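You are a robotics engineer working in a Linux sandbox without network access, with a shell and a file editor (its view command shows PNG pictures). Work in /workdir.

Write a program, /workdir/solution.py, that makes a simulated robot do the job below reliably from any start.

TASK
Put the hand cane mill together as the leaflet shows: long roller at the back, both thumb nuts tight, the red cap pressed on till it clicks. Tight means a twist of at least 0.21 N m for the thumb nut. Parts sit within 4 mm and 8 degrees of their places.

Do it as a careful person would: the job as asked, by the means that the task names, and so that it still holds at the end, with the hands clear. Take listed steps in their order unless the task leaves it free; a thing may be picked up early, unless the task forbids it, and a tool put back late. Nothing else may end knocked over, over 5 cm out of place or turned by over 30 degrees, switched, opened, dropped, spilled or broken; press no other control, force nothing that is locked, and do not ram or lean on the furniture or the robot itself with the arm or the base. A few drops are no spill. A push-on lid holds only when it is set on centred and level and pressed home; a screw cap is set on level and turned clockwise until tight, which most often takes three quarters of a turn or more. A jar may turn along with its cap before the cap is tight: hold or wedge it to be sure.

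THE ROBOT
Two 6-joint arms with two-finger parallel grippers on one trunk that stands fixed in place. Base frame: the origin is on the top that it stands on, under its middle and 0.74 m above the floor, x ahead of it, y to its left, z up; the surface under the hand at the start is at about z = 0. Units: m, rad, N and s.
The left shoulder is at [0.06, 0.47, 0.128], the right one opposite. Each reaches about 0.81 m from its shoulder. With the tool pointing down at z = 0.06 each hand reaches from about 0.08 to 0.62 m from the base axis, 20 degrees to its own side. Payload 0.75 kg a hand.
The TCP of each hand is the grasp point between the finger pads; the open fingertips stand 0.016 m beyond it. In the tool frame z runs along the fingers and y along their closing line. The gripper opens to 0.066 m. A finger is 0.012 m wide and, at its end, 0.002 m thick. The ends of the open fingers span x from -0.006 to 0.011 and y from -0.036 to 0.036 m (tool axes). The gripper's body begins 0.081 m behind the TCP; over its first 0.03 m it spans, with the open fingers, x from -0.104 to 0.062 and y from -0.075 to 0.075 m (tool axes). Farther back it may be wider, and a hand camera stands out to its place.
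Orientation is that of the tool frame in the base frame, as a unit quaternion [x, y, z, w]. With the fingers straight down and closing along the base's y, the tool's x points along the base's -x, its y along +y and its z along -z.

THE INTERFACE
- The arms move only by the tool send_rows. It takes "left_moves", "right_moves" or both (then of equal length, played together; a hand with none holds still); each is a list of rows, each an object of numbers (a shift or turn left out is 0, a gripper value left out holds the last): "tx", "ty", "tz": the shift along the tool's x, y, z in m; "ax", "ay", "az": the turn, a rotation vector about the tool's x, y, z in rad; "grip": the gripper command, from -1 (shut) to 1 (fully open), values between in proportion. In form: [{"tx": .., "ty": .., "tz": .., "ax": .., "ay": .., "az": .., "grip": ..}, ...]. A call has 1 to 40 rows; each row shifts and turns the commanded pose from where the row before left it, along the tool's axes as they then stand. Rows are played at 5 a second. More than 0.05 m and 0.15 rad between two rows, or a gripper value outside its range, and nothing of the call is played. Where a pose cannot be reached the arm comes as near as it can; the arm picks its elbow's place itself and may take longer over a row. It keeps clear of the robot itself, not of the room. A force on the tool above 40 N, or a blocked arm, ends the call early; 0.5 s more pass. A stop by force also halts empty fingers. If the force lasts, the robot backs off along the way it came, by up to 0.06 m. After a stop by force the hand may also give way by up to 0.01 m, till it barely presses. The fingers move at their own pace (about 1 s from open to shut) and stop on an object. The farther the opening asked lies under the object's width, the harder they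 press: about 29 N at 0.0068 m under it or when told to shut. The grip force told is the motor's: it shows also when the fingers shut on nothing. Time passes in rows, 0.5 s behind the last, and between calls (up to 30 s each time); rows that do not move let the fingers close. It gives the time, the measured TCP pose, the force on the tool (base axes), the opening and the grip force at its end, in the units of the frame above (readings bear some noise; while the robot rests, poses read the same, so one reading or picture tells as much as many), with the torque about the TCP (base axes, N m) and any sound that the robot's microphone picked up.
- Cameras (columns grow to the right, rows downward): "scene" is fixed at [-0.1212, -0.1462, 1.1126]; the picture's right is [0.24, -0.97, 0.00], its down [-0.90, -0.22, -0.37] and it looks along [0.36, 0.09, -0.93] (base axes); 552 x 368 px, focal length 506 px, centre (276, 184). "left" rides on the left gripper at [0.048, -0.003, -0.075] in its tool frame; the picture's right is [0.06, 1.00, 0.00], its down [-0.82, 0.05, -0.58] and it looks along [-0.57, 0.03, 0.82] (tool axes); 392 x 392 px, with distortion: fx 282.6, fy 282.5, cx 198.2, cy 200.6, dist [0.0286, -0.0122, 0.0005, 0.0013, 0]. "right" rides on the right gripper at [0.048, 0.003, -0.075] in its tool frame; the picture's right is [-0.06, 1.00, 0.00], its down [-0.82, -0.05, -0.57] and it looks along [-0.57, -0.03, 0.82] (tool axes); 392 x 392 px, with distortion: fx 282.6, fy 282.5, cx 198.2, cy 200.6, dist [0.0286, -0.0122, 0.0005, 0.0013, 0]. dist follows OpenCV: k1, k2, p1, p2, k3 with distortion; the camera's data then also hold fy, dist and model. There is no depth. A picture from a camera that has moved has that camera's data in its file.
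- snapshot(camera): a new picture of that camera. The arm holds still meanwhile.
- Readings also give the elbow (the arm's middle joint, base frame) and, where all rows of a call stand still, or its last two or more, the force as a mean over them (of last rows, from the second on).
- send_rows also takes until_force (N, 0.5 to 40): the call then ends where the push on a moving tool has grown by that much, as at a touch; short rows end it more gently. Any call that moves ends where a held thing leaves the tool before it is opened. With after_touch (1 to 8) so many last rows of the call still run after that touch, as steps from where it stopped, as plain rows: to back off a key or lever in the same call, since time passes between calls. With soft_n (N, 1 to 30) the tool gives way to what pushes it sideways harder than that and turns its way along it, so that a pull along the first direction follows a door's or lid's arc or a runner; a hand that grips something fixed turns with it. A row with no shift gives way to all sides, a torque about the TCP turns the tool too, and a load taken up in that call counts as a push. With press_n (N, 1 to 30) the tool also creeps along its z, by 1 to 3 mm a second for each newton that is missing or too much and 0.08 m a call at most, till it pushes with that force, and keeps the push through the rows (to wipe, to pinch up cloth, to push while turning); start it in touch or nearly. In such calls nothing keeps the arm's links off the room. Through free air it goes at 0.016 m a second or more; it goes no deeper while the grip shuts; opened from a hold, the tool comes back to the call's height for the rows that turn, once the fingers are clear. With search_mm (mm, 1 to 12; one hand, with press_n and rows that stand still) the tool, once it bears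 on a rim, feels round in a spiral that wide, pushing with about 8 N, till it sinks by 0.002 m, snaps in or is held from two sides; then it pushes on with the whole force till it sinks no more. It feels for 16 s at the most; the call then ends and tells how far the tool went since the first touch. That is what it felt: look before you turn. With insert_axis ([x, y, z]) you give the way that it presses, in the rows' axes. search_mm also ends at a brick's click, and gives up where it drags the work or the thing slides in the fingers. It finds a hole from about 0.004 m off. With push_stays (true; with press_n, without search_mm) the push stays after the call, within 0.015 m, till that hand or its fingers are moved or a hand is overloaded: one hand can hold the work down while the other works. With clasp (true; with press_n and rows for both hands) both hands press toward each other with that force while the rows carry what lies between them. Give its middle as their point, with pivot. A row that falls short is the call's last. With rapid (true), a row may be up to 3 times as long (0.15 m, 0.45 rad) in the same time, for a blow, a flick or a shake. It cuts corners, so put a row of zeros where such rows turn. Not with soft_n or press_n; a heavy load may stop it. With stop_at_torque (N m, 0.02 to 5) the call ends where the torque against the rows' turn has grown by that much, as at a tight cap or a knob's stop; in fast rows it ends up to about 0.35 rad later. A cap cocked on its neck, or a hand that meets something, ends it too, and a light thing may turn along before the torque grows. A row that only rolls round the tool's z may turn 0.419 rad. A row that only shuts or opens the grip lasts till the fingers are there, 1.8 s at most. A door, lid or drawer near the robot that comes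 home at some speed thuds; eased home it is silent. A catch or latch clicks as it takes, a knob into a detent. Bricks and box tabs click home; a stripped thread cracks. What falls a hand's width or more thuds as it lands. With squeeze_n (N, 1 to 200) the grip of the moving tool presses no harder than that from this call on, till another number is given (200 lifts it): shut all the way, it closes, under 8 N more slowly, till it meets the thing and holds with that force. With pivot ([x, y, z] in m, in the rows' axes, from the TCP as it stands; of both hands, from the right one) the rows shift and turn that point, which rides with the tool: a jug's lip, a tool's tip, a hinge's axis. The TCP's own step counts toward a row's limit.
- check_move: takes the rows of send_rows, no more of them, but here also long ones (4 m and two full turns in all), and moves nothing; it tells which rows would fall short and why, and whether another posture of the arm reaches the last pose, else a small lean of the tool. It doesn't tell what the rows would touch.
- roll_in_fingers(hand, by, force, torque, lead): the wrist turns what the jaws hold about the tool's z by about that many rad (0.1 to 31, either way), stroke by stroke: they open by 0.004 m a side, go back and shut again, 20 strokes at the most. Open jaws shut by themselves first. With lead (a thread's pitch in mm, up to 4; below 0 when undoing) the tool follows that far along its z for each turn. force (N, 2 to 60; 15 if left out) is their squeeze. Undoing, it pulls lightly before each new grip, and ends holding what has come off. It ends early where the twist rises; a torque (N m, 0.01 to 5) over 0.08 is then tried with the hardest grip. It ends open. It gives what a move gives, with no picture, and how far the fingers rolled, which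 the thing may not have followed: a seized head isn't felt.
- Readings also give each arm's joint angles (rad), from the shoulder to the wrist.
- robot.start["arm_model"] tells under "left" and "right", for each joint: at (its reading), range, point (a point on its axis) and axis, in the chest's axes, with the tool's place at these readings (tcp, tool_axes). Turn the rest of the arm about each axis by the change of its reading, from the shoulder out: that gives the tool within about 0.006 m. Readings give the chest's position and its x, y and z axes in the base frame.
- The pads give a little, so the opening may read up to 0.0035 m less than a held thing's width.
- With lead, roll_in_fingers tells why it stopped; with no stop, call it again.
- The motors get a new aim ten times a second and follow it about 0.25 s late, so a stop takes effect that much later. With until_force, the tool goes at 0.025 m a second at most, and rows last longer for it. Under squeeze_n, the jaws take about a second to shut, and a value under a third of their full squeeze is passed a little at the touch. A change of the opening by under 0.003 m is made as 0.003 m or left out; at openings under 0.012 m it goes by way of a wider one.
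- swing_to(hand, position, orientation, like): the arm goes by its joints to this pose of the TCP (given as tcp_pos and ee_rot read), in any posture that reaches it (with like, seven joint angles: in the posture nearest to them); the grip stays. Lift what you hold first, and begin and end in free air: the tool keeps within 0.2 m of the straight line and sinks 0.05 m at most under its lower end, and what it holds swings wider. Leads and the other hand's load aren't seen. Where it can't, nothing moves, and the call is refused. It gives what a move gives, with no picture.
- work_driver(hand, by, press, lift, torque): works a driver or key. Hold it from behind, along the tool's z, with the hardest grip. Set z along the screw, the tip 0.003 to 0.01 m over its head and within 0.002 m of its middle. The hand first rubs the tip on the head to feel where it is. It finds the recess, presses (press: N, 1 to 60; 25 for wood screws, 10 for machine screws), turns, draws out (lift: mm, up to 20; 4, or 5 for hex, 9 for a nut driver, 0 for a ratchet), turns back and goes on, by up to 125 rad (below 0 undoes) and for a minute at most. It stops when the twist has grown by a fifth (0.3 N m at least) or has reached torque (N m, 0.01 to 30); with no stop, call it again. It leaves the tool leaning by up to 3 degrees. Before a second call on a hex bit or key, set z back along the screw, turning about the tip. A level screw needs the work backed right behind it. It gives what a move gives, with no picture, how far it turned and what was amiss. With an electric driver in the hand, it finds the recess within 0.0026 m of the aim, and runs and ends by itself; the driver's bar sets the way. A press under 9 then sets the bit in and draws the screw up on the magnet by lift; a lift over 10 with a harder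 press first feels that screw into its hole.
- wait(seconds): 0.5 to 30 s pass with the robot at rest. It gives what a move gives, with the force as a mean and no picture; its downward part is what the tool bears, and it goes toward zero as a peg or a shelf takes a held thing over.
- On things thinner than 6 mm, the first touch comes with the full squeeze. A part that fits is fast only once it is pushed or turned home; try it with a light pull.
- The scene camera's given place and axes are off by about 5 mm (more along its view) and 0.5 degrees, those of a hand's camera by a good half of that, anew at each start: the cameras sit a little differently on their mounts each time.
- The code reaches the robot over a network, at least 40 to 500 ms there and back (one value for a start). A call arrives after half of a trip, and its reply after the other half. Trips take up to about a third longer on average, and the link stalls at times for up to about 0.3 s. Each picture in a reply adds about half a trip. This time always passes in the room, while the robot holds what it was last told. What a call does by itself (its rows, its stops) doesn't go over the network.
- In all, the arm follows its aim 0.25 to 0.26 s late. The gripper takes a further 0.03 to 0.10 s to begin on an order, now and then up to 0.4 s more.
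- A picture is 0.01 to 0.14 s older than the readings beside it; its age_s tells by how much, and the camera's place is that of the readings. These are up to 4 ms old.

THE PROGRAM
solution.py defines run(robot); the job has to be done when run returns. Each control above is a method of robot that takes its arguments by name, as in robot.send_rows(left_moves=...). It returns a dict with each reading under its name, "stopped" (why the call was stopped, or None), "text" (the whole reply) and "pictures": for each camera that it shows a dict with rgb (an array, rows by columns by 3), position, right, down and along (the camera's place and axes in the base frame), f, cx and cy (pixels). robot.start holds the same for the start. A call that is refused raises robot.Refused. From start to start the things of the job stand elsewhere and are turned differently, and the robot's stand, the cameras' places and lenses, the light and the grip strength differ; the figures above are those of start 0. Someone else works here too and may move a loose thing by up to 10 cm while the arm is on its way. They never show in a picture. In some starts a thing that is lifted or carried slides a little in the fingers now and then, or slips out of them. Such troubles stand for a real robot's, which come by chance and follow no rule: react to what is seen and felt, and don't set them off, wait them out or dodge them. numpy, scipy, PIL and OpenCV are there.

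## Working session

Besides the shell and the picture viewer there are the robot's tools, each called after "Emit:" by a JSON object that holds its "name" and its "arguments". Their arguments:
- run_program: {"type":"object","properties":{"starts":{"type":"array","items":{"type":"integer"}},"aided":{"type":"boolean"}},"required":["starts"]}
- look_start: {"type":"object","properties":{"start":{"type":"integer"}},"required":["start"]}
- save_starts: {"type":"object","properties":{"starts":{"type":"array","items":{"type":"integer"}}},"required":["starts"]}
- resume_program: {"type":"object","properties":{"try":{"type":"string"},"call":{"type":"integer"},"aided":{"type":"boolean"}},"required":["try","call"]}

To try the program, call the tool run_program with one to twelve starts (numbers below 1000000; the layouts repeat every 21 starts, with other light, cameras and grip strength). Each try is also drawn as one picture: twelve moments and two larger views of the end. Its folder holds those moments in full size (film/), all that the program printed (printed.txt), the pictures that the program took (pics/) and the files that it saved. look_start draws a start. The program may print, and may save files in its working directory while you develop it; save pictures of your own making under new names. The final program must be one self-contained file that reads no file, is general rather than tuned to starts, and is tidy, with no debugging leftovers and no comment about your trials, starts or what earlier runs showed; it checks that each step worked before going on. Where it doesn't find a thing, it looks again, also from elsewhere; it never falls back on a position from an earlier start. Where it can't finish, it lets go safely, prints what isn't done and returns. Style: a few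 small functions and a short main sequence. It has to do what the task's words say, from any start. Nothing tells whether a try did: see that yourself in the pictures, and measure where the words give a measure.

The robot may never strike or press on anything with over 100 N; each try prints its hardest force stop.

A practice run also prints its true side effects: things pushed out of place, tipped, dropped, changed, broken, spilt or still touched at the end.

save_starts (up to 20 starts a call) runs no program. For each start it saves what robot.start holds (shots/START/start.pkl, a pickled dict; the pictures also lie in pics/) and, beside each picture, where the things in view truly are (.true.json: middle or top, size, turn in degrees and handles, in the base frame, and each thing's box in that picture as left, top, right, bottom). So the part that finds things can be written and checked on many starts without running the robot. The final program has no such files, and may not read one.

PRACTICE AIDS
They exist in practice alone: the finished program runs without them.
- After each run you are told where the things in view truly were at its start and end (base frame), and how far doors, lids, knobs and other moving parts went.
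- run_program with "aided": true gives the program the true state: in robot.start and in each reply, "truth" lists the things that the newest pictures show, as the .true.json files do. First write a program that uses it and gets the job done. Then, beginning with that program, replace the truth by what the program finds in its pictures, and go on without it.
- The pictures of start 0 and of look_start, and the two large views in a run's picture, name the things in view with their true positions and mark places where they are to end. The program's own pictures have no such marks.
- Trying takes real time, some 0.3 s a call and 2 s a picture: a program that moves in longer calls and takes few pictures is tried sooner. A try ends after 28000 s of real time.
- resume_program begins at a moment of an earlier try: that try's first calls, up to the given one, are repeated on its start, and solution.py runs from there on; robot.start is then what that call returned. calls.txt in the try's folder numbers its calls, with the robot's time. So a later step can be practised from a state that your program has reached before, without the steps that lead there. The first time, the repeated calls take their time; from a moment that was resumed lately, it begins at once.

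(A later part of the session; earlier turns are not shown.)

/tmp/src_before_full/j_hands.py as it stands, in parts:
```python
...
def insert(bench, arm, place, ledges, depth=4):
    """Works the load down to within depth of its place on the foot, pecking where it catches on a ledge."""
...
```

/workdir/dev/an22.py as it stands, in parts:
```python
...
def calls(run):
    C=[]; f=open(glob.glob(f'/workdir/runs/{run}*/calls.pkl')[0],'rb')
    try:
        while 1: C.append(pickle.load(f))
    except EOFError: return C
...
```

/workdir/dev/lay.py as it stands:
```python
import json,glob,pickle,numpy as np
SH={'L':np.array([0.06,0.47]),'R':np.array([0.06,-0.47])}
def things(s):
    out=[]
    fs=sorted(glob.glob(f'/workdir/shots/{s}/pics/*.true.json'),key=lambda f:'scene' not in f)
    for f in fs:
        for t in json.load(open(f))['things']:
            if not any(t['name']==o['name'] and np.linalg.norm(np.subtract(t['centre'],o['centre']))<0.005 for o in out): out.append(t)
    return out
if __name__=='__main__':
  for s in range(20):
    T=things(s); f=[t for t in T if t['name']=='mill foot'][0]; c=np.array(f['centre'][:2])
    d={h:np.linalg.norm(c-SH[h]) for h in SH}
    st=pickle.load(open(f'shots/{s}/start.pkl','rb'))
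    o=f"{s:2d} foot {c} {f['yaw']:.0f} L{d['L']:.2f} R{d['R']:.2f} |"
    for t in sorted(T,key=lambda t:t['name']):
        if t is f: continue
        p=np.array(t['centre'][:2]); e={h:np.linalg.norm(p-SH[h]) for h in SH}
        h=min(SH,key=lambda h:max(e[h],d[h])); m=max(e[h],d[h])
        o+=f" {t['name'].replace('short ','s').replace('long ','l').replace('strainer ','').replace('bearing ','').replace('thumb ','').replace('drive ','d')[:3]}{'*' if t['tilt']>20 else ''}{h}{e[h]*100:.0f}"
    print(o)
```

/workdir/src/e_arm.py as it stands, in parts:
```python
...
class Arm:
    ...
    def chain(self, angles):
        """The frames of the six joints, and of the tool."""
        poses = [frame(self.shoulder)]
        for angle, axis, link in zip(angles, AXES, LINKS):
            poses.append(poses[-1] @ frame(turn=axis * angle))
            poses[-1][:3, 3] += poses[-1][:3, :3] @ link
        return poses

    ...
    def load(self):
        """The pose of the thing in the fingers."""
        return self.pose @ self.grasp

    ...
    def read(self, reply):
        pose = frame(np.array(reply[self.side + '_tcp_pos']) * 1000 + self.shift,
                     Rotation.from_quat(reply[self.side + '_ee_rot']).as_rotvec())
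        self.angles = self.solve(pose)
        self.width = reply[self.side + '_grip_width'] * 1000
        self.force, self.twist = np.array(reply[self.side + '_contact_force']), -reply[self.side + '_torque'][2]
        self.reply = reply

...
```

```bash
cd /workdir; grep -v '#' runs/026_start2/log.txt | tr -s ' ' | cut -c1-200 | tail -75; grep -h 'fit ' runs/02[0-6]_start2/log.txt | awk '{print $4,$5}' | sed 's/ q/ /' | awk '{n[$1]++; if($2+0<0.5 && $2 ~ /^[0-9]/) low[$1]=low[$1]" "$2} END{for(k in n) print k,n[k],low[k]}' | cut -c1-200
```

```text
c0 ===== nut [ 349. -157. 0.]
c0 PLAN nut right 7.0 lean 0
c8 miss [ 1.21 0.11 -0.28 -0.21 0.06 -0.12]
c11 LOAD nut 0.62 [ 0.83 0.01 -0.96 0.04 0.34 -0.15] 30.2
c13 LOAD nut 0.65 [ 1.01 0.03 -1.25 -0.01 -0.15 -0.09] 30.2
c13 SEEN [ 1.71 0.71 28.16 -0.18 -0.04 0.74]
c14 over [ 0. 0. 17.] [-0.25 0.62 18.96 0.31 -0.17 -0.21]
c15 down 16.0 [ 0.44 -0.34 15.57 -0.05 -0.13 -0.04] [-0.6, -1.4, 2.0]
c16 down 13.0 [ 0.67 -0.6 12.17 -0.07 -0.01 -0.13] [1.5, 1.1, 2.9]
c17 down 10.0 [ 1.42 -0.45 10.06 0.04 0.01 -0.18] [2.5, 1.9, 8.5]
c18 down 7.0 [ 1.42 -0.45 10.06 0.04 0.01 -0.18] [1.6, 0.6, 11.8]
c19 LOAD nut 0.62 [ 0.76 -0.04 -0.99 -0.06 0.57 -0.22] 30.2
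c19 SEEN [ 1.48 -0.42 9.94 -0.49 0.48 0. ]
c19 IN pecks 1
c21 rows 1 None q6 -0.058 aim -0.057 F [1.2, 1.1, 0.9] T [-0.17, 0.0, 0.04] w 30.2 24.0 p [278.19 -51.85 135.9 ] 1114.9
c22 rows 7 None q6 2.742 aim 2.751 F [-0.8, 0.4, 3.8] T [-0.28, 0.11, 0.02] w 30.2 23.8 p [277.89 -52.95 135.3 ] 1117.1
c23 total 2.799703307585937 ([104.9, 11.4, 122.0], -46.0, 0)
c24 rows 21 None q6 -2.743 aim -2.741 F [1.9, 1.6, 3.0] T [-0.18, -0.02, -0.01] w 31.0 16.0 p [278.68 -51.65 135.1 ] 1124.1
c25 rows 14 None q6 2.738 aim 2.751 F [1.4, 3.9, 0.2] T [-0.18, 0.06, 0.03] w 31.3 16.1 p [278.18 -51.35 134.4 ] 1127.6
c26 total 8.2807582601761 ([104.9, 11.4, 121.0], 1.0, 0)
c27 rows 21 None q6 -2.735 aim -2.737 F [1.7, 2.5, 3.6] T [-0.16, 0.01, 0.0] w 30.4 13.3 p [278.58 -51.75 134.11] 1134.6
c28 rows 14 None q6 2.738 aim 2.748 F [0.7, 0.6, 1.5] T [-0.25, 0.06, 0.01] w 30.4 13.3 p [277.88 -51.75 133.41] 1138.2
c29 total 13.753481491730891 ([104.9, 11.4, 120.0], 47.0, 0)
c30 rows 21 None q6 -2.739 aim -2.74 F [0.6, 1.2, 1.6] T [-0.02, 0.06, 0.01] w 31.0 15.1 p [278.77 -51.96 133. ] 1144.4
c31 rows 14 None q6 2.738 aim 2.749 F [1.2, 2.4, 0.3] T [-0.16, 0.0, 0.04] w 30.7 15.2 p [278.07 -51.15 132.41] 1147.9
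c32 total 19.230100072362728 ([104.9, 11.4, 119.0], 97.0, 0)
c33 rows 21 None q6 -2.737 aim -2.738 F [0.1, -2.4, 0.5] T [-0.02, -0.08, -0.03] w 31.0 15.4 p [278.28 -52.15 131.81] 1154.1
c34 rows 14 None q6 2.737 aim 2.749 F [0.5, 0.9, 0.9] T [-0.22, 0.07, 0.04] w 30.7 15.3 p [277.97 -51.95 131.31] 1157.6
c35 total 24.704758981815175 ([104.9, 11.4, 117.0], 142.0, 0)
c36 rows 21 None q6 -2.74 aim -2.738 F [0.3, 1.9, -0.4] T [0.08, 0.05, 0.03] w 30.4 13.4 p [279.56 -51.45 130.92] 1163.8
c37 rows 13 None q6 2.557 aim 2.567 F [2.0, 3.1, 0.2] T [-0.19, 0.03, 0.03] w 30.4 13.0 p [277.67 -50.64 130.52] 1167.2
c38 total 30.00225168034502 ([104.9, 11.4, 116.0], 202.0, 0)
c39 rows 20 None q6 -2.739 aim -2.74 F [0.3, 2.4, 3.9] T [-0.16, 0.08, 0.0] w 30.4 13.6 p [278.87 -51.85 129.92] 1173.1
c40 rows 1 None q6 -2.74 aim -2.74 F [-1.0, -1.3, 0.8] T [0.01, 0.0, -0.04] w 30.2 23.4 p [278.86 -51.85 129.91] 1174.2
c41 rows 5 None q6 -2.352 aim -2.34 F [1.2, 1.9, 5.6] T [-0.29, -0.07, 0.01] w 30.2 22.9 p [279.07 -52.25 129.82] 1175.9
c42 rows 5 None q6 -1.954 aim -1.94 F [1.2, 0.9, 4.1] T [-0.24, -0.06, 0.03] w 30.2 22.8 p [279.27 -52.45 129.72] 1177.7
c43 rows 5 None q6 -1.549 aim -1.54 F [-2.0, -4.1, 0.6] T [-0.21, 0.0, 0.02] w 30.2 23.1 p [279.07 -52.95 129.62] 1179.4
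c44 rows 5 None q6 -1.15 aim -1.14 F [-1.5, -3.9, 0.4] T [-0.14, 0.07, 0.02] w 30.2 22.9 p [278.67 -53.15 129.62] 1181.1
c45 rows 5 None q6 -0.755 aim -0.74 F [-1.3, -3.5, 0.1] T [0.02, -0.11, 0.03] w 30.2 23.8 p [278.27 -53.35 129.51] 1182.8
c46 rows 5 None q6 -0.357 aim -0.34 F [-2.5, -5.7, 0.0] T [0.03, -0.19, 0.01] w 30.2 23.3 p [277.77 -53.46 129.3 ] 1184.5
c47 rows 5 None q6 0.045 aim 0.06 F [0.4, 0.3, 4.4] T [-0.26, 0.05, 0.04] w 30.2 23.3 p [277.38 -53.26 129.2 ] 1186.2
c48 rows 5 None q6 0.442 aim 0.46 F [-1.2, -2.2, -0.3] T [-0.27, -0.1, 0.03] w 30.2 23.3 p [277.08 -53.16 129.2 ] 1188.0
c49 rows 5 None q6 0.842 aim 0.86 F [-1.2, 0.1, 0.2] T [-0.36, -0.11, 0.07] w 30.2 23.4 p [276.97 -52.75 129.1 ] 1189.7
c50 rows 5 None q6 1.245 aim 1.26 F [1.0, 0.7, -0.6] T [-0.41, -0.03, 0.05] w 30.2 23.3 p [276.87 -52.15 129.2 ] 1191.4
c51 rows 5 None q6 1.647 aim 1.66 F [-0.1, 0.6, -0.3] T [-0.44, 0.07, 0.05] w 30.2 23.4 p [277.07 -51.75 129.21] 1193.1
c52 rows 5 None q6 2.048 aim 2.06 F [0.0, -0.4, 0.5] T [-0.03, 0.13, 0.05] w 30.2 23.4 p [277.47 -51.45 129.01] 1194.8
c53 rows 5 None q6 2.446 aim 2.46 F [-0.6, -0.4, 0.0] T [-0.07, 0.16, 0.03] w 30.2 23.4 p [277.86 -51.35 128.91] 1196.5
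c54 rows 20 None q6 -2.742 aim -2.736 F [-0.8, -0.6, -0.1] T [0.03, -0.09, -0.01] w 30.2 24.1 p [278.57 -52.05 129.11] 1202.2
c55 rows 5 None q6 -2.35 aim -2.336 F [0.7, 1.9, 3.6] T [-0.34, -0.02, 0.04] w 30.2 24.0 p [278.67 -52.25 129.01] 1203.9
c56 rows 5 None q6 -1.955 aim -1.936 F [0.4, -1.7, 2.6] T [-0.25, -0.06, 0.04] w 30.2 24.4 p [278.67 -52.45 128.91] 1205.6
c57 rows 5 None q6 -1.549 aim -1.536 F [-1.5, -1.3, 2.2] T [-0.22, -0.01, 0.07] w 30.2 24.2 p [278.47 -52.55 128.91] 1207.3
c58 rows 5 None q6 -1.155 aim -1.136 F [-0.3, -0.7, 1.8] T [-0.2, -0.02, 0.07] w 30.2 24.8 p [278.37 -52.65 128.81] 1209.0
c59 rows 5 None q6 -0.751 aim -0.736 F [-1.3, -1.6, -0.5] T [-0.04, -0.16, 0.0] w 30.2 23.9 p [278.17 -52.75 128.8 ] 1210.8
c60 rows 5 None q6 -0.359 aim -0.336 F [-1.0, -1.9, -0.4] T [-0.01, -0.26, 0.03] w 30.2 23.2 p [277.97 -52.85 128.7 ] 1212.5
c61 rows 5 None q6 0.02 aim 0.064 F [-0.4, -1.4, 0.3] T [-0.09, -0.16, 0.27] w 30.2 23.9 p [277.67 -52.86 128.6 ] 1214.2
c62 total 37.95095800279773 ([104.9, 11.4, 115.0], 111.0, 0)
c63 rows 1 None q6 0.064 aim 0.114 F [0.3, -1.2, 0.9] T [-0.02, -0.06, 0.3] w 30.2 24.2 p [277.67 -52.86 128.6 ] 1215.4
c64 total 37.99490497072271 ([104.9, 11.4, 115.0], 108.0, 0)
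c65 rows 1 None q6 0.11 aim 0.164 F [0.0, -1.3, -1.0] T [-0.05, -0.02, 0.4] w 30.2 23.8 p [277.67 -52.75 128.61] 1216.6
c66 total 38.041698050353624 ([104.9, 11.4, 115.0], 106.0, 0)
c67 rows 1 None q6 0.153 aim 0.214 F [0.2, -1.0, -0.3] T [-0.02, -0.01, 0.44] w 30.2 24.3 p [277.67 -52.75 128.61] 1217.8
c68 total 38.08466194799151 ([104.9, 11.4, 115.0], 104.0, 0)
c69 rows 1 None q6 0.202 aim 0.264 F [-0.4, -1.8, 0.6] T [0.0, -0.02, 0.46] w 30.2 24.0 p [277.67 -52.75 128.61] 1219.0
c70 total 38.13301228253732 ([104.9, 11.4, 115.0], 103.0, 0)
c71 rows 1 None q6 0.244 aim 0.314 F [0.1, -2.4, 0.1] T [0.03, -0.1, 0.51] w 30.2 24.0 p [277.67 -52.75 128.61] 1220.2
c72 total 38.17510772951388 ([104.9, 11.4, 115.0], 101.0, 0)
c75 RESULT nut 0.62 [ 1.44 0.29 1.94 0.1 0.01 -0.34] [([104.9, 11.4, 115.0], 101.0, 0), ([356.4, -144.5, 8.0], 10.0, 0)]
spacer 32  0.30 0.39 0.08 0.26
nut 15  0.04
plate 18  0.21 0.20 0.11 0.32 0.09 0.07 0.08 0.05
bush 15 
long 58 
short 41 
cup 5 
? 63  0.33 0.07 0.06 0.06 0.07 0.14 0.07 0.04 0.03 0.14 0.12 0.00
```

```bash
cd /workdir; cp -r src /tmp/src_mid; cat > dev/an30.py <<'EOF'
import sys,pickle,glob; sys.path.insert(0,'/workdir/dev')
import numpy as np
for f in sorted(glob.glob('/workdir/src/[a-e]_*.py')): exec(open(f).read())
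np.set_printoptions(precision=2,suppress=True,linewidth=200)
def loadall(p):
    o=[]
    with open(p,'rb') as f:
        while True:
            try:o.append(pickle.load(f))
            except EOFError: return o
rows=[]
for r in glob.glob('/workdir/runs/02[0-6]_start2'):
    try: C=loadall(r+'/calls.pkl'); M=loadall(r+'/moves.pkl')
    except Exception as e: continue
    for m in M:
        rep=C[m['call']-1][2]; s=m['side']
        if rep.get('stopped') or s+'_contact_force' not in rep: continue
        a=Arm.__new__(Arm); a.shoulder=np.array([60,470 if s=='left' else -470,128]); a.drift=np.zeros(6)
        P=a.chain(m['a']); tcp=P[6][:3,3]; F=np.array(rep[s+'_contact_force']); T=np.array(rep[s+'_torque'])
        tau=np.array([(P[k][:3,:3]@AXES[k])@(np.cross((tcp-P[k][:3,3])/1000,F)+T) for k in range(6)])
        rows.append(np.r_[tau,m['aim']-m['a']-a.lag(m['a'],0)])
R=np.array(rows); print(len(R))
for k in range(6):
    p=np.polyfit(R[:,6+k],R[:,k],1); print(k,p,np.std(R[:,k]-np.polyval(p,R[:,6+k])).round(3),np.std(R[:,k]).round(3),R[:,6+k].min().round(3),R[:,6+k].max().round(3))
EOF
python3 dev/an30.py
```

```text
504
0 [-55.11   0.09] 0.366 0.501 -0.012 0.037
1 [-52.49  -0.25] 1.978 2.257 -0.041 0.046
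2 [-71.61   0.15] 1.584 1.865 -0.036 0.046
3 [-16.08   0.  ] 0.183 0.219 -0.025 0.027
4 [-12.4   -0.06] 1.129 1.137 -0.025 0.04
5 [-0.64 -0.  ] 0.027 0.027 -0.025 0.027
```

```bash
cd /workdir; cat >> dev/an30.py <<'EOF'
print()
D=np.diff(R,axis=0)
big=R[(abs(R[:,7])>0.022)|(abs(R[:,8])>0.022)]
for r in big[:40]: print(r[:5].round(1),(r[6:11]*1000).round(0))
EOF
python3 dev/an30.py | tail -42
```

```text
5 [-0.64 -0.  ] 0.027 0.027 -0.025 0.027

[-0.2 -0.7 -0.9 -0.  -0.2] [ 1. 25. 20.  1. -2.]
[-0.1  0.4  1.  -0.   0.4] [ 2. 23. 14.  3.  2.]
[ 0.2 -1.1 -1.2  0.  -0.2] [-2. 28. 16.  6. -3.]
[ 0.2 -0.9 -1.2  0.  -0.3] [-1. 26. 18.  1. -2.]
[-0.2 -0.6 -0.9 -0.  -0.2] [ 1. 26. 16. -6. -1.]
[ 0.1 -0.4 -0.3  0.1  0.1] [ 0. 29.  8.  6.  2.]
[-0.1 -0.4 -0.3 -0.1 -0.1] [ 3. 31.  5.  9.  7.]
[-0.3 -0.4  0.1 -0.2  0.3] [ 4. 28.  7.  7. -2.]
[ 0.2 -4.5 -3.5  0.1 -0.4] [ 4. 28. 17.  8. -2.]
[-0.2 -5.5 -3.9 -0.1 -0.1] [ 3. 31. 19.  8. -5.]
[-0.2 -0.7 -0.9 -0.  -0.2] [-2. 27. 19.  2. -2.]
[-0.1 -0.4 -0.6  0.1 -0.1] [-2. 28. 16.  1.  2.]
[ 0.2 -1.  -1.   0.1 -0.2] [-2. 27. 15.  1. -1.]
[-0.3 -1.3 -1.3 -0.1 -0.3] [-4. 24. 23.  7. -8.]
[-0.  -0.9 -0.1 -0.   0.4] [ 2. 29. 14.  4. -0.]
[-0.4 -1.3 -1.2 -0.2 -0.2] [ 3. 28. 16. 10. -2.]
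[-0.6 -3.7 -2.9 -0.2 -0.3] [ 5. 27. 21.  9. -4.]
[-0.5 -5.2 -3.5 -0.2  0.1] [  5.  27.  28.   9. -13.]
[ 0.3 -1.  -0.9  0.1 -0.1] [ 2. 26. 21. -2. -4.]
[ 0.4 -0.6 -0.8  0.2 -0.2] [ 2. 25. 20.  1. -4.]
[-0.1 -0.6 -0.6 -0.1 -0.1] [ 0. 29. 14.  4.  2.]
[ 0.2 -1.2 -1.1  0.1 -0.3] [-0. 27. 14.  6. 11.]
[0.1 0.4 1.3 0.2 1.2] [-0. 31.  6.  6. -2.]
[ 0.1 -1.3 -0.6  0.   0.3] [-5. 36.  9. 10.  6.]
[ 0.  -0.1  0.2  0.   0.2] [-5. 36. -7.  8. 17.]
[-0.  -0.3 -0.1 -0.   0.1] [-4. 29. 11.  2.  1.]
[ 0.5 -0.5 -2.1  0.2 -1.7] [ 1.  0. 23.  7. -7.]
[-0.5 -0.9 -2.4 -0.3 -1.8] [ 1.  2. 24. 13. -9.]
[-0.2 -1.8 -1.9 -0.2 -0.6] [  3.  12.  24.  10. -13.]
[-0.1  1.3 -1.   0.  -1.3] [  3. -24.   5.   1.  -3.]
[-0.6  2.4 -0.  -0.2 -1.1] [  2. -23.   4.  -2.  -3.]
[ 0.1 -0.3 -2.3  0.1 -1.9] [  8. -25.  19.  -3.  -6.]
[-0.2  0.4 -1.2 -0.1 -1.2] [  8. -23.  12.  -4.  -4.]
[-0.3  3.3  2.3 -0.2  0.1] [  7. -26.  -2.  -2.  -1.]
[ 0.5  3.4  1.8  0.2 -0.2] [  8. -33.  -1.  -1.  -1.]
[-0.4  1.4 -1.9 -0.2 -2.5] [  4. -37.  19.  -2. -11.]
[ 0.1  1.2 -1.4  0.1 -1.9] [  1. -34.  12.   0.  -5.]
[-0.5  2.3 -1.1 -0.2 -2.1] [  1. -34.  18.   1. -10.]
[-0.1  1.3 -1.8 -0.  -2.2] [  2. -30.   9.   1.  -4.]
[-0.1  3.6  1.9 -0.1 -0.4] [ 10. -30.  -8.  -1.   9.]
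```

```bash
cd /workdir; grep -h -i 'heard\|click\|thud' runs/*/log.txt | cut -c1-250 | sort | uniq -c | sort -rn | head; python3 - <<'EOF'
import pickle,glob
for r in glob.glob('/workdir/runs/02*'):
    try:
        with open(r+'/calls.pkl','rb') as f:
            while True:
                n,k,rep=pickle.load(f)
                if rep.get('heard'): print(r,n,repr(rep['heard']))
    except Exception as e: pass
EOF
cat dev/plantest.py dev/sv.py; grep -h 'ROBOT' runs/02[0-6]*/log.txt | cut -d' ' -f2- | tr -s ' ' | cut -c1-200 | sed 's/[0-9.-]\+/N/g' | sort | uniq -c | sort -rn | head
```

```text
      1 c142    ROBOT send_rows heard: thud
      1 c106   REPLY the grip shut on nothing {'time_s': 1318.2, 'left_tcp_pos': [0.2708, 0.5386, 0.2822], 'left_contact_force': [0.4, 0.5, -0.8], 'left_mean force': [-0.01, 0.01, 0.22], 'left_torque': [0.0, 0.0, 0.0], 'left_grip_width': 0.0296, 'left_grip_f
      1 c106    ROBOT roll_in_fingers heard: thud / fingers rolled: 3.124 / strokes: 3 / stopped: the grip shut on nothing
/workdir/runs/021_start2 send_rows 'thud'
/workdir/runs/024_start2 roll_in_fingers 'thud'
from lib import *
import lay
class Fake:
    def __init__(s,st): s.start=st
def bench_of(s):
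    st=pickle.load(open(f'/workdir/shots/{s}/start.pkl','rb')); b=Bench(Fake(st)); truth_things(b,lay.things(s)); return b
STEPS=[('cup',CUP_SEAT,8,18,15)]+[('bush',p,12,14,15) for p in BEARINGS]+[('short roller',p,18.5,16,15) for p in BEARINGS[1:]]+[('long roller',BEARINGS[0],18.5,16,30)]+[('spacer',p,26,95,15) for p in STUDS]+[('plate',(0,PLATE_Y),95,63,360)]+[('nut',p,103,18,15) for p in STUDS]+[('gear',p,105,18,90) for p in BEARINGS[1:]]+[('drive gear',BEARINGS[0],105,53,90),('crank',BEARINGS[0],129,29,90),('cap',BEARINGS[0],146,12,15)]
if __name__=='__main__':
  for s in range(20):
    b=bench_of(s); o=f'{s:2d}'; t0=time.time()
    for n,p,z,e,step in STEPS:
        ts=[t for t in b.things if t.name==n and not t.fitted]; seat=b.foot.pose@frame((*p,z))
        if not ts or tilt_of(ts[0].pose)>.5: 
            t=ts[0] if ts else Thing(n,seat); o+=' ----'
            if not ts: b.things.append(t)
        else:
            t=ts[0]; seats=turns(seat if step>15 else spin(yaw_of(t.pose),seat[:3,3]),step)
            pl=plan_move(b,t,seats,e+15,b.arms)
            o+=' '+(f'{pl.arm.side[0]}{(np.pi-tilt_of(pl.grasp))/DEG:02.0f}'+('!' if pl.cost>20 else '?' if pl.cost>13 else ' ') if pl.arm else 'XXXX')
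        t.pose=seat; t.fitted=True
    print(o,round(time.time()-t0))
from lib import *
class Fake:
    def __init__(s,st): s.start=st
def tlist(T): return [] if not T else T['things'] if isinstance(T,dict) else T
def load_survey(path):
    D=pickle.load(open(path+'/survey.pkl','rb')); st=D['start']
    st['pictures']={s:dict(position=[0,0,0],right=[1,0,0],down=[0,1,0],along=[0,0,1]) for s in('left','right')}
    b=Bench(Fake(st))
    for a,(z,m),q in zip(b.arms,D['arms'],D['scene']['angles']): a.zero,a.mount,a.angles=z,m,q
    b.things=[Thing(n,p) for n,p in D['things']]
    truth=[]
    for T in [st['truth'],D['scene']['truth']]+[r['truth'] for r in D['rec']]:
        for t in tlist(T):
            if not any(t['name']==o['name'] and norm(np.subtract(t['centre'],o['centre']))<.005 for o in truth): truth.append(t)
    D['truth']=truth; return b,D
def view_of(b,r):
    a=b.arms[r['side']=='right']; pose=a.forward(r['angles']+a.zero)
    return View(r['pic'],pose@a.mount,[(Shape(*fingers(r['width'])),pose)])
RUNS=sorted(glob.glob('/workdir/runs/028_start*'),key=lambda p:int(p.split('start')[1]))
    115  ROBOT send_rows stops so far: N, the hardest at N N
      4  ROBOT roll_in_fingers fingers rolled: N / strokes: N
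      3  ROBOT roll_in_fingers fingers rolled: N / strokes: N / stopped: the jaws are shut, and hold nothing
      1  ROBOT send_rows stops so far: N, the hardest at N N / stopped in row N (right hand): the force on the tool passed its limit at N N (the readings are from after the stop); the commanded pose is now 
      1  ROBOT send_rows heard: thud
      1  ROBOT roll_in_fingers stopped: the force on the tool changed by as much as was asked; the commanded pose is now the measured one / fingers rolled: N / strokes: N
      1  ROBOT roll_in_fingers heard: thud / fingers rolled: N / strokes: N / stopped: the grip shut on nothing
      1  ROBOT roll_in_fingers fingers rolled: N / strokes: N / stopped: the twist at the wrist rose to the torque asked for
```

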